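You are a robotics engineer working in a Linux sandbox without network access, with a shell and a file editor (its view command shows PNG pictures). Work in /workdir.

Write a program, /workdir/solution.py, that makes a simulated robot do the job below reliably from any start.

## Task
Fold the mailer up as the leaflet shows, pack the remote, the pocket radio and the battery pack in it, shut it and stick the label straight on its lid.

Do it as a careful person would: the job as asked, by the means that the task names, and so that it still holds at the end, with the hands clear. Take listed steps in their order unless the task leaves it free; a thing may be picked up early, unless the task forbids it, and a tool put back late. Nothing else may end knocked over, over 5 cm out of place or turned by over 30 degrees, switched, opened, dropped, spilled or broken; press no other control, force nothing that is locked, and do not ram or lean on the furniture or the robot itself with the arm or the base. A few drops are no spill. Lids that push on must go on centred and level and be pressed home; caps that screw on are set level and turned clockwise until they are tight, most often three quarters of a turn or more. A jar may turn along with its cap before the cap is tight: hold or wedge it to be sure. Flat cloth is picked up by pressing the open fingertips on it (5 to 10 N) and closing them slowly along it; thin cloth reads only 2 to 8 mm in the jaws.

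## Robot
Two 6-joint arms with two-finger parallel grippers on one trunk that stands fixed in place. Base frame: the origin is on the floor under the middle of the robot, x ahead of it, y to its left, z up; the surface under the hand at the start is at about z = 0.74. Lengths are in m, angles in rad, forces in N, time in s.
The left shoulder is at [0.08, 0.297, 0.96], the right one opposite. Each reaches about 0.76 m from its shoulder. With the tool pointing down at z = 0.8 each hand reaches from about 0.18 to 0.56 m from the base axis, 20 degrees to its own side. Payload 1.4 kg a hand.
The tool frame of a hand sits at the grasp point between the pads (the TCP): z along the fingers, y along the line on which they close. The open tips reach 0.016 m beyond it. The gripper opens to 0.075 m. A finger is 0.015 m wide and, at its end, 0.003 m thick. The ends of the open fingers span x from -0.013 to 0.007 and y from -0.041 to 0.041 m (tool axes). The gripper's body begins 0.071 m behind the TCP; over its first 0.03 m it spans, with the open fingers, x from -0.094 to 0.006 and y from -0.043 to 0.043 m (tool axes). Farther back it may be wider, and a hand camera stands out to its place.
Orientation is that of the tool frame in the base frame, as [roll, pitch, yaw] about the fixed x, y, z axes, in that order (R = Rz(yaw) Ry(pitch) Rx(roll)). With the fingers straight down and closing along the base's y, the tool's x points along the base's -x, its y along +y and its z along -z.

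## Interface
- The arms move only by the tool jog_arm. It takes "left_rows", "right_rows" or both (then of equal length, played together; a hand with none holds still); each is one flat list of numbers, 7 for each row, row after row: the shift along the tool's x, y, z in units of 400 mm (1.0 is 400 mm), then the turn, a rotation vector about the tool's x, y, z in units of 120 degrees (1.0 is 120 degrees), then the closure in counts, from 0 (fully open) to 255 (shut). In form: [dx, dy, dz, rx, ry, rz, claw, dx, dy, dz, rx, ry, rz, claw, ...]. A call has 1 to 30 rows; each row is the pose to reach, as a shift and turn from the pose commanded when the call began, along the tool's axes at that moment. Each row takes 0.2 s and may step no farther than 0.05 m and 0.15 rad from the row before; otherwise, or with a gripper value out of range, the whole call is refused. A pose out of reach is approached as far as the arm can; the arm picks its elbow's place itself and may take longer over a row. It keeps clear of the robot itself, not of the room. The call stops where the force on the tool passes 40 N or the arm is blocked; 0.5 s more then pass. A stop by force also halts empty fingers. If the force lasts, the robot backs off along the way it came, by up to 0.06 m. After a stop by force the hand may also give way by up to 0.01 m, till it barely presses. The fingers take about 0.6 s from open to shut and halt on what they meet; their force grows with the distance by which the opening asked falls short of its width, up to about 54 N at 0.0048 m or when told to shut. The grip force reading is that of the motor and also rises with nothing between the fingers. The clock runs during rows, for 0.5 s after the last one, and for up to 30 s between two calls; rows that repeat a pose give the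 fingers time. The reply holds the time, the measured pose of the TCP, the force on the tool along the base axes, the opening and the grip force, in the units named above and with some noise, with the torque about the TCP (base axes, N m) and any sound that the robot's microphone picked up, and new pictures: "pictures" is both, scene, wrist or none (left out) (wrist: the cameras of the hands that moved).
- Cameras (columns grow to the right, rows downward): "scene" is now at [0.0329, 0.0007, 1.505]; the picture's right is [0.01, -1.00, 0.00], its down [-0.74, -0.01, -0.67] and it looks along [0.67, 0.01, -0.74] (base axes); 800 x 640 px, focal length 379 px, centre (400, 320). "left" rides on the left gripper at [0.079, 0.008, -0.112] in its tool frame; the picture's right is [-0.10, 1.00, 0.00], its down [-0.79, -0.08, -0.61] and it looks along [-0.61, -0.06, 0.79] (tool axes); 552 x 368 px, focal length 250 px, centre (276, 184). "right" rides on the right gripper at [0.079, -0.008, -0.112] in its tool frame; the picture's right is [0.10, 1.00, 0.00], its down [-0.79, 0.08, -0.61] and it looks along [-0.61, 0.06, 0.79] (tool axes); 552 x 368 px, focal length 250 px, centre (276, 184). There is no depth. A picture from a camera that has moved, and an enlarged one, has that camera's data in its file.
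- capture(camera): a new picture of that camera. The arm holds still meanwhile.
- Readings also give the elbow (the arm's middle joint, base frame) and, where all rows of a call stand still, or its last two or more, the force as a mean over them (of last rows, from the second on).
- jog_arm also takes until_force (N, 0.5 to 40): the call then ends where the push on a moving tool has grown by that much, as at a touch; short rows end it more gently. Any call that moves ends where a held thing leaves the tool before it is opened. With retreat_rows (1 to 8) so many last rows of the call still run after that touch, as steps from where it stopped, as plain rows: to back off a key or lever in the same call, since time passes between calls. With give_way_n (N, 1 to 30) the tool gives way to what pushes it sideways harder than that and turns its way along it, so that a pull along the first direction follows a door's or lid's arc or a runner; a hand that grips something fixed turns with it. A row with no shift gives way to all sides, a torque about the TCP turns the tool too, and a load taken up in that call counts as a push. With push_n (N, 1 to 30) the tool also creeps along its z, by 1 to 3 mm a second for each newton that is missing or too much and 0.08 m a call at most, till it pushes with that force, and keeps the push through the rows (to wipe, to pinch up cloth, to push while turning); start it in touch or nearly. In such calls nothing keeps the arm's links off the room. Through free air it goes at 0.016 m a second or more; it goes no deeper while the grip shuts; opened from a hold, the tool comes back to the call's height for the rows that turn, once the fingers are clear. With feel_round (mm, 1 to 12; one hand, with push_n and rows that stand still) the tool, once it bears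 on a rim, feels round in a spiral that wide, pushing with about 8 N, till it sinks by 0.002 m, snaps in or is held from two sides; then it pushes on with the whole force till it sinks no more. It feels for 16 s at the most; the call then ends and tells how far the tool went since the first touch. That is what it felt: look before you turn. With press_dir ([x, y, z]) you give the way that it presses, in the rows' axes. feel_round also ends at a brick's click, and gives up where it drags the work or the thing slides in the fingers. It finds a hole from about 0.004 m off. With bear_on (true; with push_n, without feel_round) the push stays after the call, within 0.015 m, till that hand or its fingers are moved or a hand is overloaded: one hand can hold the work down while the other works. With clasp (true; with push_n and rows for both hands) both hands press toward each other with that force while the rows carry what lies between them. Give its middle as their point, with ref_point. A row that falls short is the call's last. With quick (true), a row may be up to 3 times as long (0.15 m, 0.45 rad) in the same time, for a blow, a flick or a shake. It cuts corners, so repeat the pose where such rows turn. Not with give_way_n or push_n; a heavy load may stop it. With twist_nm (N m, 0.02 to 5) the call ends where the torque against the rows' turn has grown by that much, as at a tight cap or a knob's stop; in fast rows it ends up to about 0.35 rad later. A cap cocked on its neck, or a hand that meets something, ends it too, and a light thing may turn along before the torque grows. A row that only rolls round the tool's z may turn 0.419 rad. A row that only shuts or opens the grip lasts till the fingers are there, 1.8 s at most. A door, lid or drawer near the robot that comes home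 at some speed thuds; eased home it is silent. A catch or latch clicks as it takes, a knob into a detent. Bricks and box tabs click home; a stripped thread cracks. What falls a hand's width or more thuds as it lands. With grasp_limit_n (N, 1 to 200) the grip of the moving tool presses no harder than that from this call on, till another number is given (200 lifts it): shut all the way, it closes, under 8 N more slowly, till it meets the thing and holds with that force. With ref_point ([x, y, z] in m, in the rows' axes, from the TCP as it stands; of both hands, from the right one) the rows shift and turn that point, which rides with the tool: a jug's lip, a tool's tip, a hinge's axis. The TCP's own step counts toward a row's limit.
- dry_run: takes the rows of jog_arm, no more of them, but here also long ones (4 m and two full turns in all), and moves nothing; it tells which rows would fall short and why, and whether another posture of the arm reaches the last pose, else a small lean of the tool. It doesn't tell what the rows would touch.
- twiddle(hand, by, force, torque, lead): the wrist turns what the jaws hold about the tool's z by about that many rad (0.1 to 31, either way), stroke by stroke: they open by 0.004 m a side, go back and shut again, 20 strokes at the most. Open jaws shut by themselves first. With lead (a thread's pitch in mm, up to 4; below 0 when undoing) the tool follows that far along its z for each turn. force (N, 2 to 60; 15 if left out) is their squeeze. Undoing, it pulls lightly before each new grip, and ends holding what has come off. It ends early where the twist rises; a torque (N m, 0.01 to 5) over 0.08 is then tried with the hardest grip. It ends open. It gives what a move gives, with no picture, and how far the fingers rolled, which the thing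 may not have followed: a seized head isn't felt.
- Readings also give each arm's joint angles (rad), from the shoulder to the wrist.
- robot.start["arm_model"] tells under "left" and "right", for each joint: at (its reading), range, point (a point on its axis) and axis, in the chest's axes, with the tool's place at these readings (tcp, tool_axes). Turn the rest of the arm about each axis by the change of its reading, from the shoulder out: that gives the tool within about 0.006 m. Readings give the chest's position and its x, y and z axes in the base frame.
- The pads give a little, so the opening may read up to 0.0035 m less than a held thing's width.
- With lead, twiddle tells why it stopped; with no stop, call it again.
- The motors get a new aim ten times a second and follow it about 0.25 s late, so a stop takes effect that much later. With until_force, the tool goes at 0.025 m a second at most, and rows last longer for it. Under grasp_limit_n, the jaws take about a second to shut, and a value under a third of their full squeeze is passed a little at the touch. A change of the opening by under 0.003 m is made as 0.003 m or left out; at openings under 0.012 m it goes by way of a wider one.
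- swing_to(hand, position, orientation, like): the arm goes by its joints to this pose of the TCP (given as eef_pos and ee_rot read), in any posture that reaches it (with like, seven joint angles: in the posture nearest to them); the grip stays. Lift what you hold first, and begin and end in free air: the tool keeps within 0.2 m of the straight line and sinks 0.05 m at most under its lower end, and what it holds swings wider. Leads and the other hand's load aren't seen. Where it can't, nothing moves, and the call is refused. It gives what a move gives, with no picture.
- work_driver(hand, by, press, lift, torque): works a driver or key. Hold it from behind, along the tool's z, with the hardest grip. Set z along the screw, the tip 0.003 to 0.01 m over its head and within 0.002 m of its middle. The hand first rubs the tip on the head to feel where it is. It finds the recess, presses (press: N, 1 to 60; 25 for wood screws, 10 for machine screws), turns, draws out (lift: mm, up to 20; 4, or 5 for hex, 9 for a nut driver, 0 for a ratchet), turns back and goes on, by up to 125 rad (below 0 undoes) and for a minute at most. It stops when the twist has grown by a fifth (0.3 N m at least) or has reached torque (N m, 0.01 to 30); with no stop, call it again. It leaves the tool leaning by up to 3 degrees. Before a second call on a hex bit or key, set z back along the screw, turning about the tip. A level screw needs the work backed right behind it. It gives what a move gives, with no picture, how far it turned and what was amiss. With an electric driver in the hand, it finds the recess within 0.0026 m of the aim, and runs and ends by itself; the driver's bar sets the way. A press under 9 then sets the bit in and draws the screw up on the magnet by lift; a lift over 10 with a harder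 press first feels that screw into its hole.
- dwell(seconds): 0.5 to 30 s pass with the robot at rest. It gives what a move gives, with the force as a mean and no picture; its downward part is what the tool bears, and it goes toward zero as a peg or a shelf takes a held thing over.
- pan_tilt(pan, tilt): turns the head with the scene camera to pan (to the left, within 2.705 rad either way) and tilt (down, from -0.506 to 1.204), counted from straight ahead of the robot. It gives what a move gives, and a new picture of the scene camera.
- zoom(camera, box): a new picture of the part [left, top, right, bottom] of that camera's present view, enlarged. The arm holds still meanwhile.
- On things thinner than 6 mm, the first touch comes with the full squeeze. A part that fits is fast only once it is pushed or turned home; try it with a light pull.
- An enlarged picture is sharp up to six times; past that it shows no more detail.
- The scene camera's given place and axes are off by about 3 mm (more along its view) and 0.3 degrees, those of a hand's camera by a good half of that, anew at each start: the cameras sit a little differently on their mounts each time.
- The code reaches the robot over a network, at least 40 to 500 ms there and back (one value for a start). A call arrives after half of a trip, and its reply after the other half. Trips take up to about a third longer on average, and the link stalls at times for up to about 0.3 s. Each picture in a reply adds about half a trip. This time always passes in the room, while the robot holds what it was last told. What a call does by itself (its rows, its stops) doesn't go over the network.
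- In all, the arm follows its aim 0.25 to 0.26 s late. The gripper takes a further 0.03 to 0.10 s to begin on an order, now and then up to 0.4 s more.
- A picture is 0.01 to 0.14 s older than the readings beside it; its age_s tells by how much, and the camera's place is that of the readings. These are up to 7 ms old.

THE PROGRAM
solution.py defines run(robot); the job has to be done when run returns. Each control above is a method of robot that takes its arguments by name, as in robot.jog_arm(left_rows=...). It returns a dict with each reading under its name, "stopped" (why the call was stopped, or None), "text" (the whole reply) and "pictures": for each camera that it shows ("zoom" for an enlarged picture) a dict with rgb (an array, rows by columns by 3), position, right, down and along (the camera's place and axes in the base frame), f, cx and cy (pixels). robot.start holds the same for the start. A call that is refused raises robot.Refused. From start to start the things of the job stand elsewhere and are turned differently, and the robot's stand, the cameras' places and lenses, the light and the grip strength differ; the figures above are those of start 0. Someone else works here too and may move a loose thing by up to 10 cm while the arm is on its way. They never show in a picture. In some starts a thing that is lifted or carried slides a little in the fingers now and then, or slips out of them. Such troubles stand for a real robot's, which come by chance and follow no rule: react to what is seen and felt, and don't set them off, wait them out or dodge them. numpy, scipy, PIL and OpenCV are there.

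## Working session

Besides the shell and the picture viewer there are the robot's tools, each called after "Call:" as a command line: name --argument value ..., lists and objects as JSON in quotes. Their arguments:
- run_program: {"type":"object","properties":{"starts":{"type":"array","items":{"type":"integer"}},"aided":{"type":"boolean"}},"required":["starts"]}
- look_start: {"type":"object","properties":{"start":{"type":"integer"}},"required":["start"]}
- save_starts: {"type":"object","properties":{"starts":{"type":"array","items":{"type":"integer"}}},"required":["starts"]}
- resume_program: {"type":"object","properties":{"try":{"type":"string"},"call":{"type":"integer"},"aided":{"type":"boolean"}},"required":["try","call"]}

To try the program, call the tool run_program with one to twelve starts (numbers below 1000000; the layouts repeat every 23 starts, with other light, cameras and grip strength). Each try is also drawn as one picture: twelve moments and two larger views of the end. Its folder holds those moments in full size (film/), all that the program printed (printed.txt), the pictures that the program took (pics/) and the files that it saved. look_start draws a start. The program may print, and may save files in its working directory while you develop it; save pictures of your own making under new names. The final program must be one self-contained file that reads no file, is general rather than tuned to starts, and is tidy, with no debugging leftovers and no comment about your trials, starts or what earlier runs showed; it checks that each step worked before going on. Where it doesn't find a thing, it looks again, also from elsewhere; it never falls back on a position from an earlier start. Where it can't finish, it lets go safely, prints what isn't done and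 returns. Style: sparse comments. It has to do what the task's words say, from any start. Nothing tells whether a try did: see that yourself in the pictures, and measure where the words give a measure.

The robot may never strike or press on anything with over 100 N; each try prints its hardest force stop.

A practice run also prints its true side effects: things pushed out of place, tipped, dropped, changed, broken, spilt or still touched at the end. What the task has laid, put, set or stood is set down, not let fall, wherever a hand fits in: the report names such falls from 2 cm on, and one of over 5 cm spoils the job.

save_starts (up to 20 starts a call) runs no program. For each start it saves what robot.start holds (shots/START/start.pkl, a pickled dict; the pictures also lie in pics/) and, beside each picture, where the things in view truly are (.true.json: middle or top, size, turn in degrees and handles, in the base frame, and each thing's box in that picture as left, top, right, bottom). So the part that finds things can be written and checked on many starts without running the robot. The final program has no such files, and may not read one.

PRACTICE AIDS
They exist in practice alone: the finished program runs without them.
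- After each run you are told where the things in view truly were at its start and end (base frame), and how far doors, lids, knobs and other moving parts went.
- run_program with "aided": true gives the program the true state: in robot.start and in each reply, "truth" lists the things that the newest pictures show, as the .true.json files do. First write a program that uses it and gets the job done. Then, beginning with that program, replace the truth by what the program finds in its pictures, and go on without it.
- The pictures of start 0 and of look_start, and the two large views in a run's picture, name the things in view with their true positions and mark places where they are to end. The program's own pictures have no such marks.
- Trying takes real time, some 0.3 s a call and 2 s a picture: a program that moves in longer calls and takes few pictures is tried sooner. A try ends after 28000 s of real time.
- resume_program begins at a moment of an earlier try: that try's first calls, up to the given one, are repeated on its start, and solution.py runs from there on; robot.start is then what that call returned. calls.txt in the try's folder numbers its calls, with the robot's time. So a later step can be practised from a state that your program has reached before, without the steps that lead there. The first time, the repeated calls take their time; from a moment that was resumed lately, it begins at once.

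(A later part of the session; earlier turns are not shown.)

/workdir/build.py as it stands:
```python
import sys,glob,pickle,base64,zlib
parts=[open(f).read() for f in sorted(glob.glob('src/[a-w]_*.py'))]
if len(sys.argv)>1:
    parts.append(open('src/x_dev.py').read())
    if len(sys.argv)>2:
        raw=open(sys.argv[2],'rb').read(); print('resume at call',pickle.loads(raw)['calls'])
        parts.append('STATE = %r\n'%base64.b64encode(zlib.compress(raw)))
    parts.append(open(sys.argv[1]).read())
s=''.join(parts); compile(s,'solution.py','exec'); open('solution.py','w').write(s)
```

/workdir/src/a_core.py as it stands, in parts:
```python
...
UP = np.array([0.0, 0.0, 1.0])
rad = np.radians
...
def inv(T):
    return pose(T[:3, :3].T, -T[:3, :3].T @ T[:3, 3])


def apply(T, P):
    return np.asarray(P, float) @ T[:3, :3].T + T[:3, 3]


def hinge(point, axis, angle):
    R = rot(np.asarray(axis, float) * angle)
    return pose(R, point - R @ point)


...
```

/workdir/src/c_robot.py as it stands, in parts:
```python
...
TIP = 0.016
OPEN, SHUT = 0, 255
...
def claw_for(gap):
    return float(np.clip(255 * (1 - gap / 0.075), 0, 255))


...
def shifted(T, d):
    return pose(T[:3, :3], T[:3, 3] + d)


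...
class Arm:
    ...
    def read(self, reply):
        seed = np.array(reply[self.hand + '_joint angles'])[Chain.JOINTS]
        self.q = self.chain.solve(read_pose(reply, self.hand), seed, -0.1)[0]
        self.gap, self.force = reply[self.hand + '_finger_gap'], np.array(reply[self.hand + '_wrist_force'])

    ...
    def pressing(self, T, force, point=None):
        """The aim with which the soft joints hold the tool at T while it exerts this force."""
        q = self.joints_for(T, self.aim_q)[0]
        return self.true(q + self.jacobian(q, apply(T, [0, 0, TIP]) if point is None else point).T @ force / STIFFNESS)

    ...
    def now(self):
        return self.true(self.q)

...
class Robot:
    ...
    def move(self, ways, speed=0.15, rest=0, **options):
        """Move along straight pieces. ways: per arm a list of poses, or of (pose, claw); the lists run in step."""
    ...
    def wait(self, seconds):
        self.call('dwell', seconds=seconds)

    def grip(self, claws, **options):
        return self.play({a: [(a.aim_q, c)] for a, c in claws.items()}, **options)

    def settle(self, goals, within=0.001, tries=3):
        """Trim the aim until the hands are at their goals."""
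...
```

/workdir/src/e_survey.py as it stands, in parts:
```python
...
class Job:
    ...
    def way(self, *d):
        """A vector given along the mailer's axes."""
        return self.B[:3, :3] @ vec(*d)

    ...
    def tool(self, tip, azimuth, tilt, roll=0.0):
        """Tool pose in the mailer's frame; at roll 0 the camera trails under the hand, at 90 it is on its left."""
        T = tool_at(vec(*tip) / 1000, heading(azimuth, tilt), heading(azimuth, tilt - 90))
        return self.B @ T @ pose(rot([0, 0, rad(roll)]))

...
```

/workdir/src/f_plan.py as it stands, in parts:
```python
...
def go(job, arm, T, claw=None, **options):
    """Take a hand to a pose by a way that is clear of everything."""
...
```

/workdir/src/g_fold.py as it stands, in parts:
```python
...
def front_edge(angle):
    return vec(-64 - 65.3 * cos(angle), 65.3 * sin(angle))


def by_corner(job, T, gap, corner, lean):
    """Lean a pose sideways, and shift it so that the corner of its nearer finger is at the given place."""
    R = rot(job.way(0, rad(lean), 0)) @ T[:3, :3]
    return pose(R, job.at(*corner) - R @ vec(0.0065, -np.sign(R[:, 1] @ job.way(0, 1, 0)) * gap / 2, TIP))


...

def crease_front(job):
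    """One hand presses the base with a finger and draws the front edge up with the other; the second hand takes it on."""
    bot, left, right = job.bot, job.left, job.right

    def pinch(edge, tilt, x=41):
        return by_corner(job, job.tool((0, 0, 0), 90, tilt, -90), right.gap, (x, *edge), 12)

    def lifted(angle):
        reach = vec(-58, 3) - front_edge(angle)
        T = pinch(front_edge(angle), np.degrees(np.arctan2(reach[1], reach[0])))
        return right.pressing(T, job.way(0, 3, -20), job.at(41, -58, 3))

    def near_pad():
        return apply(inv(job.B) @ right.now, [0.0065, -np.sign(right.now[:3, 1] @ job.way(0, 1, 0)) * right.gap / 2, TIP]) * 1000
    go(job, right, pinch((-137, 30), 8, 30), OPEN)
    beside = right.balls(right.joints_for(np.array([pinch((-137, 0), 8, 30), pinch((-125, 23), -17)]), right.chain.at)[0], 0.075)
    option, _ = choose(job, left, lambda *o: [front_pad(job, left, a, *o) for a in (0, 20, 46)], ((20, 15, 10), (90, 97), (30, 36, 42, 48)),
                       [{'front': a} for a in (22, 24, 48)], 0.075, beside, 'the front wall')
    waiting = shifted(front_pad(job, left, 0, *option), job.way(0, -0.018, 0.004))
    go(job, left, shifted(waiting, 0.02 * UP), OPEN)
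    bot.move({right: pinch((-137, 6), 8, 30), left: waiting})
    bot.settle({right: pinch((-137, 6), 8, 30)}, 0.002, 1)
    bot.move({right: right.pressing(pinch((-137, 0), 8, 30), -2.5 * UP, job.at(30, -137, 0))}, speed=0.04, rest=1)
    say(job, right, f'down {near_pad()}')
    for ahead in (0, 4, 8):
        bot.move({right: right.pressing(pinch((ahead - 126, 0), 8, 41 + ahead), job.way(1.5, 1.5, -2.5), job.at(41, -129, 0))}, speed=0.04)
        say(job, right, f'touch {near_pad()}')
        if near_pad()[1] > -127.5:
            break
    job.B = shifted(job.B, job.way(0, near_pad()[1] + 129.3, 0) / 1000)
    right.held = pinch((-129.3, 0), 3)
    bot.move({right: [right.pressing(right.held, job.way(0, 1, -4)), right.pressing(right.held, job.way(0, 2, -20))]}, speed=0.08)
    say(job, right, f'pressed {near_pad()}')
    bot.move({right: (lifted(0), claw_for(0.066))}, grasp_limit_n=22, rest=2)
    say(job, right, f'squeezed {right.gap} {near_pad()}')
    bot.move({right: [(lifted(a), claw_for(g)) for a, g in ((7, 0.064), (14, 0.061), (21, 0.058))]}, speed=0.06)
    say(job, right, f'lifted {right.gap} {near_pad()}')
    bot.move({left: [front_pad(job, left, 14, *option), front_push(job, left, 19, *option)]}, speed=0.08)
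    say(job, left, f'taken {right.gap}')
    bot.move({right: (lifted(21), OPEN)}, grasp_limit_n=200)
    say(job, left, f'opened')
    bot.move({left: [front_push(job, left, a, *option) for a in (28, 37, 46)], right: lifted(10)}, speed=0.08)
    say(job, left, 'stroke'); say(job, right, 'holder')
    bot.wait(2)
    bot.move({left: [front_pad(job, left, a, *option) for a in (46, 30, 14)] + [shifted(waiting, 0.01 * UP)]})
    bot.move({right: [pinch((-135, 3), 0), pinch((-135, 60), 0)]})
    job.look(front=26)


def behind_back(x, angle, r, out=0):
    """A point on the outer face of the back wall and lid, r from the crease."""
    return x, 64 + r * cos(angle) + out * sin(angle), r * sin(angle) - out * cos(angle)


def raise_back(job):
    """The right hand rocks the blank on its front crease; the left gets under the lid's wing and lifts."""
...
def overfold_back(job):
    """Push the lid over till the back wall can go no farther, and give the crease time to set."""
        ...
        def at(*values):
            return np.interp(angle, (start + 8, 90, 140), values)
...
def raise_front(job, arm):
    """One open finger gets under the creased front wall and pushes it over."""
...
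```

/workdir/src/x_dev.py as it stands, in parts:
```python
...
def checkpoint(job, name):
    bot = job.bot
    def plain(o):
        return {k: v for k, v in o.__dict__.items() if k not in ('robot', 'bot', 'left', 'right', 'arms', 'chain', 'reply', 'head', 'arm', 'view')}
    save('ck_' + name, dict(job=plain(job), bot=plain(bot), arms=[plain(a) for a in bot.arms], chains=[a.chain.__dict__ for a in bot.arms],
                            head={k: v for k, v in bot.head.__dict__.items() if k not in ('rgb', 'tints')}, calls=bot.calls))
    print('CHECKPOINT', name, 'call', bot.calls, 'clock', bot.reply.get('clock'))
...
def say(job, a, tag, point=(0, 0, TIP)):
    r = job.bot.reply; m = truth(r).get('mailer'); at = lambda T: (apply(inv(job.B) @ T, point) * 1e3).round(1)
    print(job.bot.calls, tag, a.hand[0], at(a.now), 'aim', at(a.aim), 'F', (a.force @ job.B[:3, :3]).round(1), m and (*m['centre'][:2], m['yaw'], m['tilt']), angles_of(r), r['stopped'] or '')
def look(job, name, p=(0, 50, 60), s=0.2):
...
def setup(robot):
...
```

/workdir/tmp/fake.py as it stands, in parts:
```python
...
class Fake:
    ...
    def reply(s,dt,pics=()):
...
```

Call:
resume_program --try "029_start5" --call 33 --aided true

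```text
start 5: the program ran to its end; ended at 180 s after 53 calls; force stops 0; side effects: none; picture: runs/030_start5/film.png
truly, at the start (base frame, m): mailer middle [0.365, -0.052, 0.741], turned -82.0 degrees; remote middle [0.586, 0.256, 0.748], turned 99.0 degrees; mailer inside top [0.369, -0.051, 0.743], turned -82.0 degrees; pocket radio middle [0.322, 0.414, 0.749], turned 83.0 degrees; battery pack middle [0.488, 0.218, 0.748], turned -44.0 degrees; label middle [0.594, -0.294, 0.815], turned -107.0 degrees; mailer front wall middle [0.27, -0.065, 0.741], turned to 0.0 degrees (shut 90.0, open 0.0); mailer right front ear middle [0.289, -0.192, 0.741], turned to -0.0 degrees (shut 90.0, open 0.0); mailer right outer wall middle [0.384, -0.186, 0.741], turned to 0.0 degrees (shut 90.0, open 0.0); mailer back wall middle [0.461, -0.038, 0.741], turned to -0.0 degrees (shut 90.0, open 0.0); mailer right wall top middle [0.389, -0.222, 0.741], turned to 0.0 degrees (shut 90.0, open 0.0); mailer left front ear middle [0.253, 0.062, 0.741], turned to -0.0 degrees (shut 90.0, open 0.0); mailer left outer wall middle [0.346, 0.083, 0.741], turned to 0.0 degrees (shut 90.0, open 0.0); mailer right back ear middle [0.477, -0.166, 0.741], turned to 0.0 degrees (shut 90.0, open 0.0); mailer right inner wall middle [0.394, -0.257, 0.741], turned to 0.0 degrees (shut 90.0, open 0.0); mailer left wall top middle [0.341, 0.119, 0.741], turned to 0.0 degrees (shut 90.0, open 0.0)
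truly, at the end (base frame, m): mailer middle [0.418, -0.048, 0.742], turned -92.0 degrees; remote middle [0.586, 0.256, 0.748], turned 99.0 degrees; mailer inside top [0.422, -0.048, 0.743], turned -92.0 degrees; pocket radio middle [0.322, 0.414, 0.749], turned 83.0 degrees; battery pack middle [0.488, 0.218, 0.748], turned -44.0 degrees; label middle [0.594, -0.294, 0.815], turned -107.0 degrees; mailer left front ear middle [0.327, 0.083, 0.744], turned to 0.6 degrees (shut 90.0, open 0.0); mailer front wall middle [0.322, -0.045, 0.744], turned to 4.0 degrees (shut 90.0, open 0.0); mailer right front ear middle [0.319, -0.174, 0.744], turned to 0.3 degrees (shut 90.0, open 0.0); mailer left outer wall middle [0.422, 0.088, 0.742], turned to 0.1 degrees (shut 90.0, open 0.0); mailer left wall top middle [0.424, 0.124, 0.742], turned to 0.6 degrees (shut 90.0, open 0.0); mailer right outer wall middle [0.414, -0.184, 0.742], turned to 0.1 degrees (shut 90.0, open 0.0); mailer left inner wall middle [0.425, 0.159, 0.742], turned to 0.0 degrees (shut 90.0, open 0.0); mailer right wall top middle [0.413, -0.22, 0.742], turned to -0.1 degrees (shut 90.0, open 0.0); mailer right inner wall middle [0.412, -0.255, 0.742], turned to 0.2 degrees (shut 90.0, open 0.0); mailer back wall middle [0.515, -0.051, 0.742], turned to -0.1 degrees (shut 90.0, open 0.0)
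truly, parts that move: mailer front wall turns from 90 (shut) to 0 (open) degrees: 0 at the start, 0 to 18.6 on the way, 4 at the end; mailer right front ear turns from 90 (shut) to 0 (open) degrees: -0 at the start, -0 to 0.3 on the way, 0.3 at the end; mailer right outer wall turns from 90 (shut) to 0 (open) degrees: 0 at the start, -0.1 to 0.1 on the way, 0.1 at the end; mailer back wall turns from 90 (shut) to 0 (open) degrees: -0 at the start, -0.1 to -0 on the way, -0.1 at the end; mailer right wall top turns from 90 (shut) to 0 (open) degrees: 0 at the start, -0.5 to 0.6 on the way, -0.1 at the end; mailer left front ear turns from 90 (shut) to 0 (open) degrees: -0 at the start, -0 to 0.8 on the way, 0.6 at the end; mailer left outer wall turns from 90 (shut) to 0 (open) degrees: 0 at the start, -0.1 to 0.1 on the way, 0.1 at the end; mailer right back ear turns from 90 (shut) to 0 (open) degrees: 0 at the start, 0 to 0.2 on the way, 0.2 at the end
-2.7] F [ 0.9 -1.7  4.3] (0.395, -0.072, -88.0, 0) {} 
62 slid l [-191.2    0.9    3. ] aim [-199.5   -5.3   -3.9] F [3.4 3.4 1.7] (0.397, -0.044, -89.0, 0) {} 
62 slid r [109.7  -1.9   2.8] aim [101.4  -3.9  -2.9] F [ 2.6 -2.4  2.4] (0.397, -0.044, -89.0, 0) {} 
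slide {'left': array([-0.14 , -0.06 ,  0.003]), 'right': array([ 0.2  , -0.02 ,  0.003])} 3 [ 0.39 -0.04] -90.0
66 down l [-140.8  -62.9    2.4] aim [-142.9  -63.    -7.7] F [0.3 0.1 7.4] (0.397, -0.043, -89.0, 0) {} 
66 down r [200.6 -23.    2.9] aim [200.2 -26.1  -6.2] F [-0.3  1.3  7.2] (0.397, -0.043, -89.0, 0) {} 
67 slid l [-142.8  -66.8    2.7] aim [-154.4  -84.1   -8.8] F [2.  4.5 4.2] (0.393, -0.043, -89.0, 0) {} 
   lag [-0.0242  0.6412  0.2737]
67 slid r [197.7 -30.8   3.1] aim [196.6 -58.2  -6.4] F [0.2 8.  4. ] (0.393, -0.043, -89.0, 0) {} 
   lag [-3.3717  0.2841 -0.1263]
69 LOOK 0  {}
CHECKPOINT placed call 69 clock None
  choose the front wall left [20, 97, 42] room 10 slack 0.41
73 down [  30.5433 -138.7678   -0.0927] r [  25.2 -101.7    6. ] aim [  27.8 -103.2    2.7] F [ 1.6 -1.2  4.7] (0.393, -0.043, -89.0, 0) {} 
74 touch [  35.4241 -134.0039   -0.3049] r [ 30.3 -96.6   5.2] aim [ 45.9 -85.2   3.7] F [-5.  -3.1  4. ] (0.393, -0.043, -89.0, 0) {} 
75 touch [  37.8872 -131.0051   -0.2169] r [ 32.6 -93.6   5.1] aim [ 49.9 -80.9   3.8] F [-3.4 -2.9  5.2] (0.393, -0.043, -89.0, 0) {} 
76 touch [  51.0064 -116.403     0.1328] r [ 45.8 -79.4   6.6] aim [ 53.9 -76.7   4. ] F [ 0.5 -2.6  5.4] (0.405, -0.044, -88.0, 0) {} 
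77 pressed [  44.7179 -128.2813   -1.1676] r [ 38.8 -91.    1.8] aim [  58.  -118.9  -25.8] F [ 0.3 -0.2 20.9] (0.41, -0.044, -87.0, 0) {} 
78 squeezed 0.0678 [  45.101  -127.7056   -1.3671] r [ 39.1 -93.8   0.8] aim [  55.9 -127.2  -27. ] F [ 3.  -1.2 19.3] (0.41, -0.044, -87.0, 0) {} 
79 lifted 0.0608 [  47.1096 -121.637    19.582 ] r [ 39.7 -92.5  11.8] aim [ 42.  -95.5 -19.2] F [ 2.2 -6.4 17.7] (0.41, -0.044, -87.0, 0) {'front': 19} 
80 taken 0.0605 l [-103.8  -76.3   24.4] aim [-93.3 -43.5  53.1] F [ 0.5 -4.1 -9.5] (0.415, -0.047, -90.0, 0) {'front': 18} 
81 opened l [-97.  -52.6  42.7] aim [-93.3 -43.5  53.1] F [ 1.1 -0.7 -4.1] (0.418, -0.048, -92.0, 0) {'front': 4} 
82 stroke l [-93.4 -23.5  85.3] aim [-93.8 -24.3  83.7] F [-1.7 -5.5  0.1] (0.418, -0.048, -92.0, 0) {'front': 4} 
82 holder r [ 37.9 -96.9   7.4] aim [  48.9 -111.   -21.8] F [ 0.7 -1.9 19. ] (0.418, -0.048, -92.0, 0) {'front': 4} 
86 LOOK 1 front {'front': 4}
CHECKPOINT creased call 86 clock None
```

```bash
cd /workdir && cat runs/030_start5/printed.txt | cut -c1-230
```

```text
36 shut l [-150.8   -4.     1.6] aim [-153.4  -15.7  -22.4] F [ 0.3 -1.3 13.6] (0.384, -0.041, -89.0, 0) {} 
36 shut r [148.2  -3.3   1.6] aim [148.3 -22.  -18.3] F [-0.2  3.1 12. ] (0.384, -0.041, -89.0, 0) {} 
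37 slid l [-107.9   -5.7    1.9] aim [-78.6 -11.2 -21.5] F [-6.7 -2.5  9.2] (0.386, -0.074, -88.0, 0) {} 
37 slid r [192.1  -1.7   2.1] aim [215.6 -29.2 -14.7] F [-6.2  1.3  9.8] (0.386, -0.074, -88.0, 0) {} 
41 open l [-152.1   -1.3    2.1] aim [-152.5   -7.4  -10.9] F [-4.  -6.3  7.6] (0.386, -0.074, -88.0, 0) {} 
41 open r [148.2  -3.9   2.7] aim [147.9 -11.2  -7.7] F [ 1.1 -0.3  8.4] (0.386, -0.074, -88.0, 0) {} 
42 slid l [-189.8    1.2    2.8] aim [-208.9  -10.7   -9.9] F [5.6 2.4 5.4] (0.387, -0.042, -88.0, 0) {} 
42 slid r [107.8   0.2   2. ] aim [92.8 -7.7 -8. ] F [ 6.4 -6.2  8.6] (0.387, -0.042, -88.0, 0) {} 
46 inplane l [-152.9   -2.7    4.6] aim [-160.   -10.8  -10.4] F [-0.9 -0.8  8.7] (0.387, -0.042, -88.0, 0) {} 
46 inplane r [151.4  -3.3   4.7] aim [155.7 -13.2  -8.1] F [-0.9 -1.3  6.6] (0.387, -0.042, -88.0, 0) {} 
47 slid l [-115.1    0.3    4.7] aim [-105.1   -8.8   -6.6] F [-5.4 -2.5  7.1] (0.392, -0.072, -88.0, 0) {} 
47 slid r [188.9   0.1   5.2] aim [208.3 -13.2  -9.3] F [-2.7  1.3  4.8] (0.392, -0.072, -88.0, 0) {} 
51 side l [-153.    -1.6    2.3] aim [-162.5   -5.8  -14.4] F [0.7 4.1 6.6] (0.392, -0.073, -88.0, 0) {} 
51 side r [150.5  -3.1   3.1] aim [157.2  -6.4  -9.8] F [-0.  -0.5  7.2] (0.392, -0.073, -88.0, 0) {} 
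52 slid l [-190.2    0.4    2.4] aim [-214.3   -6.5  -17.5] F [4.2 3.5 3.3] (0.392, -0.04, -88.0, 0) {} 
52 slid r [110.9  -2.4   3.5] aim [105.6  -7.4  -6.4] F [4.6 2.3 4.6] (0.392, -0.04, -88.0, 0) {} 
56 half l [-150.1   -2.9    2.3] aim [-151.1   -5.1   -5.8] F [0.4 1.9 5.2] (0.392, -0.04, -88.0, 0) {} 
56 half r [150.4  -3.1   2.5] aim [149.3  -7.4  -4.8] F [0.3 1.  6.2] (0.392, -0.04, -88.0, 0) {} 
57 slid l [-109.2   -2.4    2.2] aim [-99.5  -3.6  -5.7] F [-6.3 -4.3  2.8] (0.395, -0.072, -88.0, 0) {} 
57 slid r [187.9   0.8   3.2] aim [198.6  -9.6  -3.8] F [-4.2  3.6  4.9] (0.395, -0.072, -88.0, 0) {} 
61 shut l [-150.9   -2.1    2.2] aim [-151.2   -3.8   -4.2] F [-1.  -1.9  3.8] (0.395, -0.072, -88.0, 0) {} 
61 shut r [149.9  -3.4   2.8] aim [149.   -5.7  -2.7] F [ 0.9 -1.7  4.3] (0.395, -0.072, -88.0, 0) {} 
62 slid l [-191.2    0.9    3. ] aim [-199.5   -5.3   -3.9] F [3.4 3.4 1.7] (0.397, -0.044, -89.0, 0) {} 
62 slid r [109.7  -1.9   2.8] aim [101.4  -3.9  -2.9] F [ 2.6 -2.4  2.4] (0.397, -0.044, -89.0, 0) {} 
slide {'left': array([-0.14 , -0.06 ,  0.003]), 'right': array([ 0.2  , -0.02 ,  0.003])} 3 [ 0.39 -0.04] -90.0
66 down l [-140.8  -62.9    2.4] aim [-142.9  -63.    -7.7] F [0.3 0.1 7.4] (0.397, -0.043, -89.0, 0) {} 
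66 down r [200.6 -23.    2.9] aim [200.2 -26.1  -6.2] F [-0.3  1.3  7.2] (0.397, -0.043, -89.0, 0) {} 
67 slid l [-142.8  -66.8    2.7] aim [-154.4  -84.1   -8.8] F [2.  4.5 4.2] (0.393, -0.043, -89.0, 0) {} 
   lag [-0.0242  0.6412  0.2737]
67 slid r [197.7 -30.8   3.1] aim [196.6 -58.2  -6.4] F [0.2 8.  4. ] (0.393, -0.043, -89.0, 0) {} 
   lag [-3.3717  0.2841 -0.1263]
69 LOOK 0  {}
CHECKPOINT placed call 69 clock None
  choose the front wall left [20, 97, 42] room 10 slack 0.41
73 down [  30.5433 -138.7678   -0.0927] r [  25.2 -101.7    6. ] aim [  27.8 -103.2    2.7] F [ 1.6 -1.2  4.7] (0.393, -0.043, -89.0, 0) {} 
74 touch [  35.4241 -134.0039   -0.3049] r [ 30.3 -96.6   5.2] aim [ 45.9 -85.2   3.7] F [-5.  -3.1  4. ] (0.393, -0.043, -89.0, 0) {} 
75 touch [  37.8872 -131.0051   -0.2169] r [ 32.6 -93.6   5.1] aim [ 49.9 -80.9   3.8] F [-3.4 -2.9  5.2] (0.393, -0.043, -89.0, 0) {} 
76 touch [  51.0064 -116.403     0.1328] r [ 45.8 -79.4   6.6] aim [ 53.9 -76.7   4. ] F [ 0.5 -2.6  5.4] (0.405, -0.044, -88.0, 0) {} 
77 pressed [  44.7179 -128.2813   -1.1676] r [ 38.8 -91.    1.8] aim [  58.  -118.9  -25.8] F [ 0.3 -0.2 20.9] (0.41, -0.044, -87.0, 0) {} 
78 squeezed 0.0678 [  45.101  -127.7056   -1.3671] r [ 39.1 -93.8   0.8] aim [  55.9 -127.2  -27. ] F [ 3.  -1.2 19.3] (0.41, -0.044, -87.0, 0) {} 
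79 lifted 0.0608 [  47.1096 -121.637    19.582 ] r [ 39.7 -92.5  11.8] aim [ 42.  -95.5 -19.2] F [ 2.2 -6.4 17.7] (0.41, -0.044, -87.0, 0) {'front': 19} 
80 taken 0.0605 l [-103.8  -76.3   24.4] aim [-93.3 -43.5  53.1] F [ 0.5 -4.1 -9.5] (0.415, -0.047, -90.0, 0) {'front': 18} 
81 opened l [-97.  -52.6  42.7] aim [-93.3 -43.5  53.1] F [ 1.1 -0.7 -4.1] (0.418, -0.048, -92.0, 0) {'front': 4} 
82 stroke l [-93.4 -23.5  85.3] aim [-93.8 -24.3  83.7] F [-1.7 -5.5  0.1] (0.418, -0.048, -92.0, 0) {'front': 4} 
82 holder r [ 37.9 -96.9   7.4] aim [  48.9 -111.   -21.8] F [ 0.7 -1.9 19. ] (0.418, -0.048, -92.0, 0) {'front': 4} 
86 LOOK 1 front {'front': 4}
CHECKPOINT creased call 86 clock None
```

```bash
cd /workdir && python3 - <<'EOF'
s=open('src/g_fold.py').read()
a=s.index('def crease_front'); b=s.index('def behind_back')
s=s[:a]+'''def crease_front(job):
    """One finger presses the base while the other draws the front wall's edge up."""
    bot, arm = job.bot, job.right

    def pinch(x, y, z, tilt):
        return by_corner(job, job.tool((0, 0, 0), 90, tilt, -90), arm.gap, (x, y, z), 0)

    def near_pad():
        return apply(inv(job.B) @ arm.now, [0.0065, -np.sign(arm.now[:3, 1] @ job.way(0, 1, 0)) * arm.gap / 2, TIP]) * 1000

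    def follow_pad():
        job.B = shifted(job.B, job.way(0, near_pad()[1] - edge, 0) / 1000)

    def lifted(angle):
        T = hinge(job.at(0, -64, 1.5), job.way(-1, 0, 0), rad(angle)) @ pinch(x, edge, 0, 3)
        return arm.pressing(T, job.way(0, 1, -20), job.at(x, -60, 3))
    edge = front_edge(job.angles.get('front', 0))[0]
    go(job, arm, pinch(30, -137, 35, 8), OPEN)
    bot.move({arm: pinch(30, -137, 6, 8)})
    bot.settle({arm: pinch(30, -137, 6, 8)}, 0.002, 1)
    bot.move({arm: arm.pressing(pinch(30, -137, 0, 8), -1.5 * UP, job.at(30, -137, 0))}, speed=0.04, rest=1)
    say(job, arm, f'down {near_pad()}')
    for ahead in (3, 8, 13, 18):
        bot.move({arm: arm.pressing(pinch(38 + ahead, edge + ahead, 0, 8), job.way(1.5, 1.5, -1.5), job.at(41, edge, 0))}, speed=0.04)
        say(job, arm, f'touch {near_pad()}')
        if near_pad()[1] > edge + 1.5:
            break
    follow_pad()
    x = near_pad()[0]
    bot.move({arm: [arm.pressing(pinch(x, edge, 0, 3), job.way(0, 0.5, -4)), lifted(0)]}, speed=0.08)
    say(job, arm, f'pressed {near_pad()}')
    bot.move({arm: (lifted(0), claw_for(0.065))}, grasp_limit_n=28, rest=2)
    say(job, arm, f'squeezed {arm.gap} {near_pad()}')
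    follow_pad()
    for part in (((7, 0.062), (14, 0.059), (21, 0.057)), ((28, 0.057), (35, 0.057)), ((42, 0.057), (50, 0.057))):
        bot.move({arm: [(lifted(a), claw_for(g)) for a, g in part]}, speed=0.07)
        say(job, arm, f'lifted {arm.gap} {bot.reply["right_gripper_force"]} {near_pad()}')
        if bot.reply['stopped'] or arm.gap < 0.058:
            break
    bot.wait(2)
    say(job, arm, f'waited {arm.gap}')
    bot.move({arm: (shifted(arm.now, 0.002 * UP), claw_for(0.057))})
    bot.grip({arm: OPEN}, grasp_limit_n=200)
    bot.move({arm: [shifted(arm.aim, job.way(0, -0.012, 0.015)), pinch(x, -150, 70, 0)]})
    job.look(front=26)


'''+s[b:]
open('src/g_fold.py','w').write(s)
EOF
cat > tmp/e27.py <<'EOF'
def run(robot):
    setup(robot)
    for k in range(3):
        crease_front(job)
        if job.angles['front']>18: break
    checkpoint(job,'creased')
    if job.angles['front']<12: return
    raise_back(job); checkpoint(job,'back1')
    if job.angles['back']<25: return
    overfold_back(job); checkpoint(job,'back2')
    raise_front(job,L); checkpoint(job,'walls')
EOF
python3 build.py tmp/e27.py runs/029_start5/ck_placed.pkl && time python3 tmp/fake.py | cut -c1-200 | head -22
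```

```text
resume at call 33
   call 34 rows 19 zbody L 64 R 58  jmargin L 0.73 R 0.58 clear [33. -3.] <<<<<<
36 down [  32.2983 -139.3897   -4.2007] r [  25.8 -102.2    0.5] aim [  23.9 -101.2    3. ] F [0. 0. 0.] None {} 
37 touch [  51.2123 -120.5725   -0.9764] r [ 44.5 -83.6   4.9] aim [ 42.6 -84.2   4.7] F [0. 0. 0.] None {} 
38 pressed [  59.73   -169.6609  -26.9085] r [  53.5 -132.4  -31.5] aim [  51.  -130.5  -29.2] F [0. 0. 0.] None {} 
39 squeezed 0.065 [  59.7631 -164.7     -27.5319] r [  53.5 -132.4  -31.5] aim [  51.  -130.5  -29.2] F [0. 0. 0.] None {} 
   call 40 rows 5 zbody L 64 R -2  jmargin L 0.73 R 0.79 clear [-23.  17.] <<<<<<
40 lifted 0.057 0 [  48.8369 -126.6558   -9.1866] r [  41.2 -100.1  -18.7] aim [  41.2 -100.5  -17.7] F [0. 0. 0.] None {} 
41 waited 0.057 r [  41.2 -100.1  -18.7] aim [  41.2 -100.5  -17.7] F [0. 0. 0.] None {} 
   call 42 rows 1 zbody L 64 R -2  jmargin L 0.73 R 0.78 clear [-23.  56.] <<<<<<
   call 43 rows 1 zbody L 64 R -5  jmargin L 0.73 R 0.78 clear [-23.  48.] <<<<<<
   call 44 rows 5 zbody L 64 R 13  jmargin L 0.73 R 0.77 clear [-10.  11.] <<<<<<
45 LOOK 0 front {}
CHECKPOINT creased call 45 clock 20.500000000000004
  choose the lid left [20, 0.4] room -2 slack 0.60
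48 seesaw r [  33.7 -119.3   -5.4] aim [  32.2 -116.3   -3. ] F [0. 0. 0.] None {} 
50 under l [-101.1  220.2   36. ] aim [-102.5  219.7   37.9] F [0. 0. 0.] None {} 
  choose a place to hold the mailer right [0, 25, 140, 45, -60] room 16 slack 0.58
52 hold r [ 57.6 -52.5 -65.5] aim [ 54.7 -48.5 -62.7] F [0. 0. 0.] None {} 
53 lifted l [-95.4  15.4 174.3] aim [-95.8  16.4 173.8] F [0. 0. 0.] None {} 
57 LOOK 1 back {}
CHECKPOINT back1 call 57 clock 48.89999999999999
  choose the lid left [0, -20] room -1 slack 0.40
real	0m8.872s
user	0m8.544s
sys	0m0.449s
```

Call:
resume_program --try "029_start5" --call 33 --aided true

```text
start 5: the program ran to its end; ended at 146 s after 49 calls; force stops 1, the hardest at 40 N; side effects: none; picture: runs/031_start5/film.png
truly, at the start (base frame, m): mailer middle [0.365, -0.052, 0.741], turned -82.0 degrees; remote middle [0.586, 0.256, 0.748], turned 99.0 degrees; mailer inside top [0.369, -0.051, 0.743], turned -82.0 degrees; pocket radio middle [0.322, 0.414, 0.749], turned 83.0 degrees; battery pack middle [0.488, 0.218, 0.748], turned -44.0 degrees; label middle [0.594, -0.294, 0.815], turned -107.0 degrees; mailer front wall middle [0.27, -0.065, 0.741], turned to 0.0 degrees (shut 90.0, open 0.0); mailer right front ear middle [0.289, -0.192, 0.741], turned to -0.0 degrees (shut 90.0, open 0.0); mailer right outer wall middle [0.384, -0.186, 0.741], turned to 0.0 degrees (shut 90.0, open 0.0); mailer back wall middle [0.461, -0.038, 0.741], turned to -0.0 degrees (shut 90.0, open 0.0); mailer right wall top middle [0.389, -0.222, 0.741], turned to 0.0 degrees (shut 90.0, open 0.0); mailer left front ear middle [0.253, 0.062, 0.741], turned to -0.0 degrees (shut 90.0, open 0.0); mailer left outer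 wall middle [0.346, 0.083, 0.741], turned to 0.0 degrees (shut 90.0, open 0.0); mailer right back ear middle [0.477, -0.166, 0.741], turned to 0.0 degrees (shut 90.0, open 0.0); mailer right inner wall middle [0.394, -0.257, 0.741], turned to 0.0 degrees (shut 90.0, open 0.0); mailer left wall top middle [0.341, 0.119, 0.741], turned to 0.0 degrees (shut 90.0, open 0.0)
truly, at the end (base frame, m): mailer middle [0.395, -0.057, 0.742], turned -84.0 degrees; remote middle [0.586, 0.256, 0.748], turned 99.0 degrees; mailer inside top [0.399, -0.057, 0.743], turned -84.0 degrees; battery pack middle [0.488, 0.218, 0.748], turned -44.0 degrees; label middle [0.594, -0.294, 0.815], turned -107.0 degrees; mailer left wall top middle [0.378, 0.114, 0.742], turned to 0.3 degrees (shut 90.0, open 0.0); mailer left outer wall middle [0.381, 0.078, 0.742], turned to -0.0 degrees (shut 90.0, open 0.0); mailer left front ear middle [0.287, 0.061, 0.742], turned to 0.6 degrees (shut 90.0, open 0.0); mailer left inner wall middle [0.374, 0.149, 0.742], turned to -0.1 degrees (shut 90.0, open 0.0); mailer front wall middle [0.299, -0.067, 0.742], turned to 0.0 degrees (shut 90.0, open 0.0); mailer right front ear middle [0.313, -0.195, 0.742], turned to 0.7 degrees (shut 90.0, open 0.0); mailer left back ear middle [0.477, 0.081, 0.742], turned to 0.1 degrees (shut 90.0, open 0.0); mailer right outer wall middle [0.409, -0.192, 0.742], turned to 0.0 degrees (shut 90.0, open 0.0); mailer right wall top middle [0.413, -0.228, 0.742], turned to -0.1 degrees (shut 90.0, open 0.0); mailer back wall middle [0.491, -0.047, 0.742], turned to -0.1 degrees (shut 90.0, open 0.0); mailer right inner wall middle [0.416, -0.263, 0.742], turned to 0.0 degrees (shut 90.0, open 0.0)
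truly, parts that move: mailer front wall turns from 90 (shut) to 0 (open) degrees: 0 at the start, 0 to 6.6 on the way, 0 at the end; mailer right front ear turns from 90 (shut) to 0 (open) degrees: -0 at the start, -0 to 0.8 on the way, 0.7 at the end; mailer right outer wall turns from 90 (shut) to 0 (open) degrees: 0 at the start, 0 to 0.8 on the way, 0 at the end; mailer back wall turns from 90 (shut) to 0 (open) degrees: -0 at the start, -0.2 to -0 on the way, -0.1 at the end; mailer right wall top turns from 90 (shut) to 0 (open) degrees: 0 at the start, -0.2 to 0 on the way, -0.1 at the end; mailer left front ear turns from 90 (shut) to 0 (open) degrees: -0 at the start, -0 to 0.8 on the way, 0.6 at the end; mailer left outer wall turns from 90 (shut) to 0 (open) degrees: 0 at the start, 0 to 0.3 on the way, -0 at the end; mailer right back ear turns from 90 (shut) to 0 (open) degrees: 0 at the start, 0 to 0 on the way, 0 at the end
 reach, approached as far as the arm can: row 1 (row 1: the arm would meet the other arm; short by 0.01 m and 0.087 rad)']
59 lifted 0.0602 16.8 [  50.3312 -127.0087    6.5941] r [ 43.7 -97.1   4. ] aim [ 43.7 -97.1   4. ] F [-0.1 -2.5 18.4] (0.401, -0.046, -86.0, 0) {'front': 7} 
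60 waited 0.0599 r [ 43.7 -97.1   4. ] aim [ 43.7 -97.1   4. ] F [ 0.2 -1.9 18.8] (0.401, -0.046, -86.0, 0) {'front': 7} 
64 LOOK 1 front {}
68 down [  36.0062 -163.2611   -1.2691] r [  29.7 -125.8   -0.1] aim [  23.8 -101.7    2.9] F [-2.   1.  20.5] (0.398, -0.047, -86.0, 0) {} 
69 touch [  40.4974 -157.5202   -1.4579] r [  33.7 -120.3   -0.3] aim [ 41.9 -84.2   5. ] F [-2.8 -9.9 22.3] (0.401, -0.047, -86.0, 0) {} 
70 touch [  42.3327 -152.2814   -1.625 ] r [  35.4 -115.3   -0.3] aim [ 46.9 -79.2   5. ] F [ -4.6 -10.1  23.9] (0.406, -0.047, -85.0, 0) {} 
71 touch [  44.8102 -146.8666   -1.5507] r [  37.7 -109.7   -0.3] aim [ 52.  -74.2   5.1] F [-4.1 -9.8 22.7] (0.412, -0.049, -85.0, 0) {} 
72 touch [  46.5932 -141.42     -1.6696] r [  39.4 -104.3   -0.3] aim [ 57.  -68.8   5.3] F [ -5.5 -11.5  24.5] (0.417, -0.049, -85.0, 0) {} 
73 pressed [  43.1828 -138.4302   -5.9758] r [  36.2 -101.1   -5.6] aim [  44.5 -131.7  -27.9] F [ 3.4 -1.  36.4] (0.417, -0.049, -85.0, 0) {} 
74 squeezed 0.0656 [  43.0308 -131.7772   -6.0856] r [ 36.1 -99.1  -5.6] aim [  44.5 -131.5  -27.9] F [ 2.   1.  36.7] (0.415, -0.05, -85.0, 0) {} 
  ! 75 jog_arm ['right hand out of reach, approached as far as the arm can: row 2 (row 2: the arm would meet the other arm; short by 0.003 m and 0.017 rad)']
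75 lifted 0.0586 0.0 [  44.3417 -120.6878    4.3917] r [ 37.3 -91.9  -0.1] aim [ 37.3 -91.9  -0.1] F [ 0.7 -1.2 32.7] (0.414, -0.05, -85.0, 0) {} 
  ! 76 jog_arm ['right hand out of reach, approached as far as the arm can: row 1 (row 1: the arm would meet the other arm; short by 0.006 m and 0.07 rad)']
76 lifted 0.0586 0.1 [  43.7451 -121.0902    5.2565] r [ 36.5 -92.4   0.4] aim [ 36.5 -92.4   0.4] F [-0.6  1.4 33.7] (0.414, -0.05, -85.0, 0) {} 
  ! 77 jog_arm ['right hand out of reach, approached as far as the arm can: row 1 (row 1: the arm would meet the other arm; short by 0.011 m and 0.087 rad)']
77 lifted 0.0586 0.1 [  43.7451 -121.0902    5.2565] r [ 36.5 -92.4   0.4] aim [ 36.5 -92.4   0.4] F [ 0.2  0.1 32.9] (0.414, -0.05, -85.0, 0) {} 
78 waited 0.0586 r [ 36.5 -92.4   0.4] aim [ 36.5 -92.4   0.4] F [ 0.7  0.  33.6] (0.414, -0.05, -85.0, 0) {} 
82 LOOK 2 front {}
CHECKPOINT creased call 82 clock None
```

```bash
cd /workdir && cat runs/031_start5/printed.txt | cut -c1-230
```

```text
36 down [  30.0351 -137.5088    0.2849] r [  23.4 -100.5    5.5] aim [  23.9 -101.3    3. ] F [-2.6  2.   1.4] (0.384, -0.041, -89.0, 0) {} 
37 touch [  43.3879 -123.14      0.5816] r [ 37.  -86.1   6.2] aim [ 42.6 -84.3   4.6] F [ 0.9 -1.5  1.8] (0.39, -0.043, -88.0, 0) {} 
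38 pressed [  40.8845 -132.8333   -1.3626] r [ 34.3 -95.6  -0.3] aim [  43.9 -130.2  -29.7] F [-0.1  0.9 20.8] (0.39, -0.044, -87.0, 0) {} 
39 squeezed 0.067 [  41.599  -130.6393   -0.6468] r [ 34.9 -97.2  -0. ] aim [  43.9 -130.4  -29.7] F [ 1.3 -0.7 19.8] (0.391, -0.043, -87.0, 0) {} 
  ! 40 jog_arm ['right hand out of reach, approached as far as the arm can: row 1 (row 1: the arm would meet the other arm; short by 0.004 m and 0.035 rad)']
40 lifted 0.0635 10.0 [  41.5311 -127.7673    3.1328] r [ 34.9 -96.1   1.8] aim [ 34.9 -96.1   1.8] F [ 0.6 -2.3 18.8] (0.392, -0.043, -87.0, 0) {'front': 4} 
  ! 41 jog_arm ['right hand out of reach, approached as far as the arm can: row 1 (row 1: the arm would meet the other arm; short by 0.008 m and 0.087 rad)']
41 lifted 0.0616 29.2 [  41.9621 -127.5688    3.5126] r [ 35.3 -96.8   2.1] aim [ 35.3 -96.8   2.1] F [ 1.7 -4.4 20.2] (0.392, -0.043, -87.0, 0) {'front': 5} 
  ! 42 jog_arm ['right hand out of reach, approached as far as the arm can: row 1 (row 1: the arm would meet the other arm; short by 0.008 m and 0.087 rad)']
42 lifted 0.0591 15.4 [  41.0211 -127.2561    4.098 ] r [ 34.3 -97.8   2.7] aim [ 34.3 -97.8   2.7] F [-0.4  1.3 18. ] (0.392, -0.043, -88.0, 0) {'front': 5} 
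43 waited 0.0591 r [ 34.6 -97.6   2.6] aim [ 34.3 -97.8   2.7] F [ 0.7 -1.8 19.8] (0.392, -0.043, -88.0, 0) {'front': 5} 
47 LOOK 0 front {}
  ! 49 jog_arm ['stopped in row 1 (right hand): the force on the tool passed its limit at 40 N (the readings are from after the stop); the commanded pose is now the measured one']
51 down [  34.3249 -147.8516    0.1501] r [  28.  -110.4    3.7] aim [  23.9 -101.3    3. ] F [ 0.4 -1.8  4.7] (0.39, -0.045, -87.0, 0) {} 
52 touch [  40.4001 -140.1581    0.174 ] r [  33.8 -102.8    3.6] aim [ 42.2 -84.1   4.9] F [-4.5 -4.6  4.6] (0.39, -0.045, -87.0, 0) {} 
53 touch [  48.4536 -128.3386    0.6277] r [ 42.  -91.    4.7] aim [ 47.2 -79.    5. ] F [ 1.8 -1.7  1.9] (0.391, -0.045, -87.0, 0) {} 
54 touch [  53.5546 -120.2418    0.3475] r [ 46.8 -83.    5.1] aim [ 52.2 -73.8   5.1] F [-1.4 -3.9  1. ] (0.398, -0.046, -86.0, 0) {} 
55 pressed [  50.679  -133.5143   -1.5315] r [ 44.1 -96.   -0.6] aim [  51.7 -132.4  -29.3] F [ 1.6 -1.  20.4] (0.398, -0.046, -86.0, 0) {} 
56 squeezed 0.0664 [  50.8897 -131.0227   -0.9112] r [ 44.3 -97.9  -0.1] aim [  51.7 -132.4  -29.3] F [-0.6  0.3 20.4] (0.399, -0.046, -86.0, 0) {} 
  ! 57 jog_arm ['right hand out of reach, approached as far as the arm can: row 2 (row 2: the arm would meet the other arm; short by 0.013 m and 0.07 rad)']
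57 lifted 0.0602 7.7 [  50.3271 -127.1089    6.594 ] r [ 43.7 -97.2   4. ] aim [ 43.7 -97.2   4. ] F [ 1.2 -1.4 18. ] (0.401, -0.046, -86.0, 0) {'front': 7} 
  ! 58 jog_arm ['right hand out of reach, approached as far as the arm can: row 1 (row 1: the arm would meet the other arm; short by 0.01 m and 0.087 rad)']
58 lifted 0.0602 16.3 [  50.3312 -127.0087    6.5941] r [ 43.7 -97.1   4. ] aim [ 43.7 -97.1   4. ] F [-0.8 -1.9 19.6] (0.401, -0.046, -86.0, 0) {'front': 7} 
  ! 59 jog_arm ['right hand out of reach, approached as far as the arm can: row 1 (row 1: the arm would meet the other arm; short by 0.01 m and 0.087 rad)']
59 lifted 0.0602 16.8 [  50.3312 -127.0087    6.5941] r [ 43.7 -97.1   4. ] aim [ 43.7 -97.1   4. ] F [-0.1 -2.5 18.4] (0.401, -0.046, -86.0, 0) {'front': 7} 
60 waited 0.0599 r [ 43.7 -97.1   4. ] aim [ 43.7 -97.1   4. ] F [ 0.2 -1.9 18.8] (0.401, -0.046, -86.0, 0) {'front': 7} 
64 LOOK 1 front {}
68 down [  36.0062 -163.2611   -1.2691] r [  29.7 -125.8   -0.1] aim [  23.8 -101.7    2.9] F [-2.   1.  20.5] (0.398, -0.047, -86.0, 0) {} 
69 touch [  40.4974 -157.5202   -1.4579] r [  33.7 -120.3   -0.3] aim [ 41.9 -84.2   5. ] F [-2.8 -9.9 22.3] (0.401, -0.047, -86.0, 0) {} 
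70 touch [  42.3327 -152.2814   -1.625 ] r [  35.4 -115.3   -0.3] aim [ 46.9 -79.2   5. ] F [ -4.6 -10.1  23.9] (0.406, -0.047, -85.0, 0) {} 
71 touch [  44.8102 -146.8666   -1.5507] r [  37.7 -109.7   -0.3] aim [ 52.  -74.2   5.1] F [-4.1 -9.8 22.7] (0.412, -0.049, -85.0, 0) {} 
72 touch [  46.5932 -141.42     -1.6696] r [  39.4 -104.3   -0.3] aim [ 57.  -68.8   5.3] F [ -5.5 -11.5  24.5] (0.417, -0.049, -85.0, 0) {} 
73 pressed [  43.1828 -138.4302   -5.9758] r [  36.2 -101.1   -5.6] aim [  44.5 -131.7  -27.9] F [ 3.4 -1.  36.4] (0.417, -0.049, -85.0, 0) {} 
74 squeezed 0.0656 [  43.0308 -131.7772   -6.0856] r [ 36.1 -99.1  -5.6] aim [  44.5 -131.5  -27.9] F [ 2.   1.  36.7] (0.415, -0.05, -85.0, 0) {} 
  ! 75 jog_arm ['right hand out of reach, approached as far as the arm can: row 2 (row 2: the arm would meet the other arm; short by 0.003 m and 0.017 rad)']
75 lifted 0.0586 0.0 [  44.3417 -120.6878    4.3917] r [ 37.3 -91.9  -0.1] aim [ 37.3 -91.9  -0.1] F [ 0.7 -1.2 32.7] (0.414, -0.05, -85.0, 0) {} 
  ! 76 jog_arm ['right hand out of reach, approached as far as the arm can: row 1 (row 1: the arm would meet the other arm; short by 0.006 m and 0.07 rad)']
76 lifted 0.0586 0.1 [  43.7451 -121.0902    5.2565] r [ 36.5 -92.4   0.4] aim [ 36.5 -92.4   0.4] F [-0.6  1.4 33.7] (0.414, -0.05, -85.0, 0) {} 
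  ! 77 jog_arm ['right hand out of reach, approached as far as the arm can: row 1 (row 1: the arm would meet the other arm; short by 0.011 m and 0.087 rad)']
77 lifted 0.0586 0.1 [  43.7451 -121.0902    5.2565] r [ 36.5 -92.4   0.4] aim [ 36.5 -92.4   0.4] F [ 0.2  0.1 32.9] (0.414, -0.05, -85.0, 0) {} 
78 waited 0.0586 r [ 36.5 -92.4   0.4] aim [ 36.5 -92.4   0.4] F [ 0.7  0.  33.6] (0.414, -0.05, -85.0, 0) {} 
82 LOOK 2 front {}
CHECKPOINT creased call 82 clock None
```

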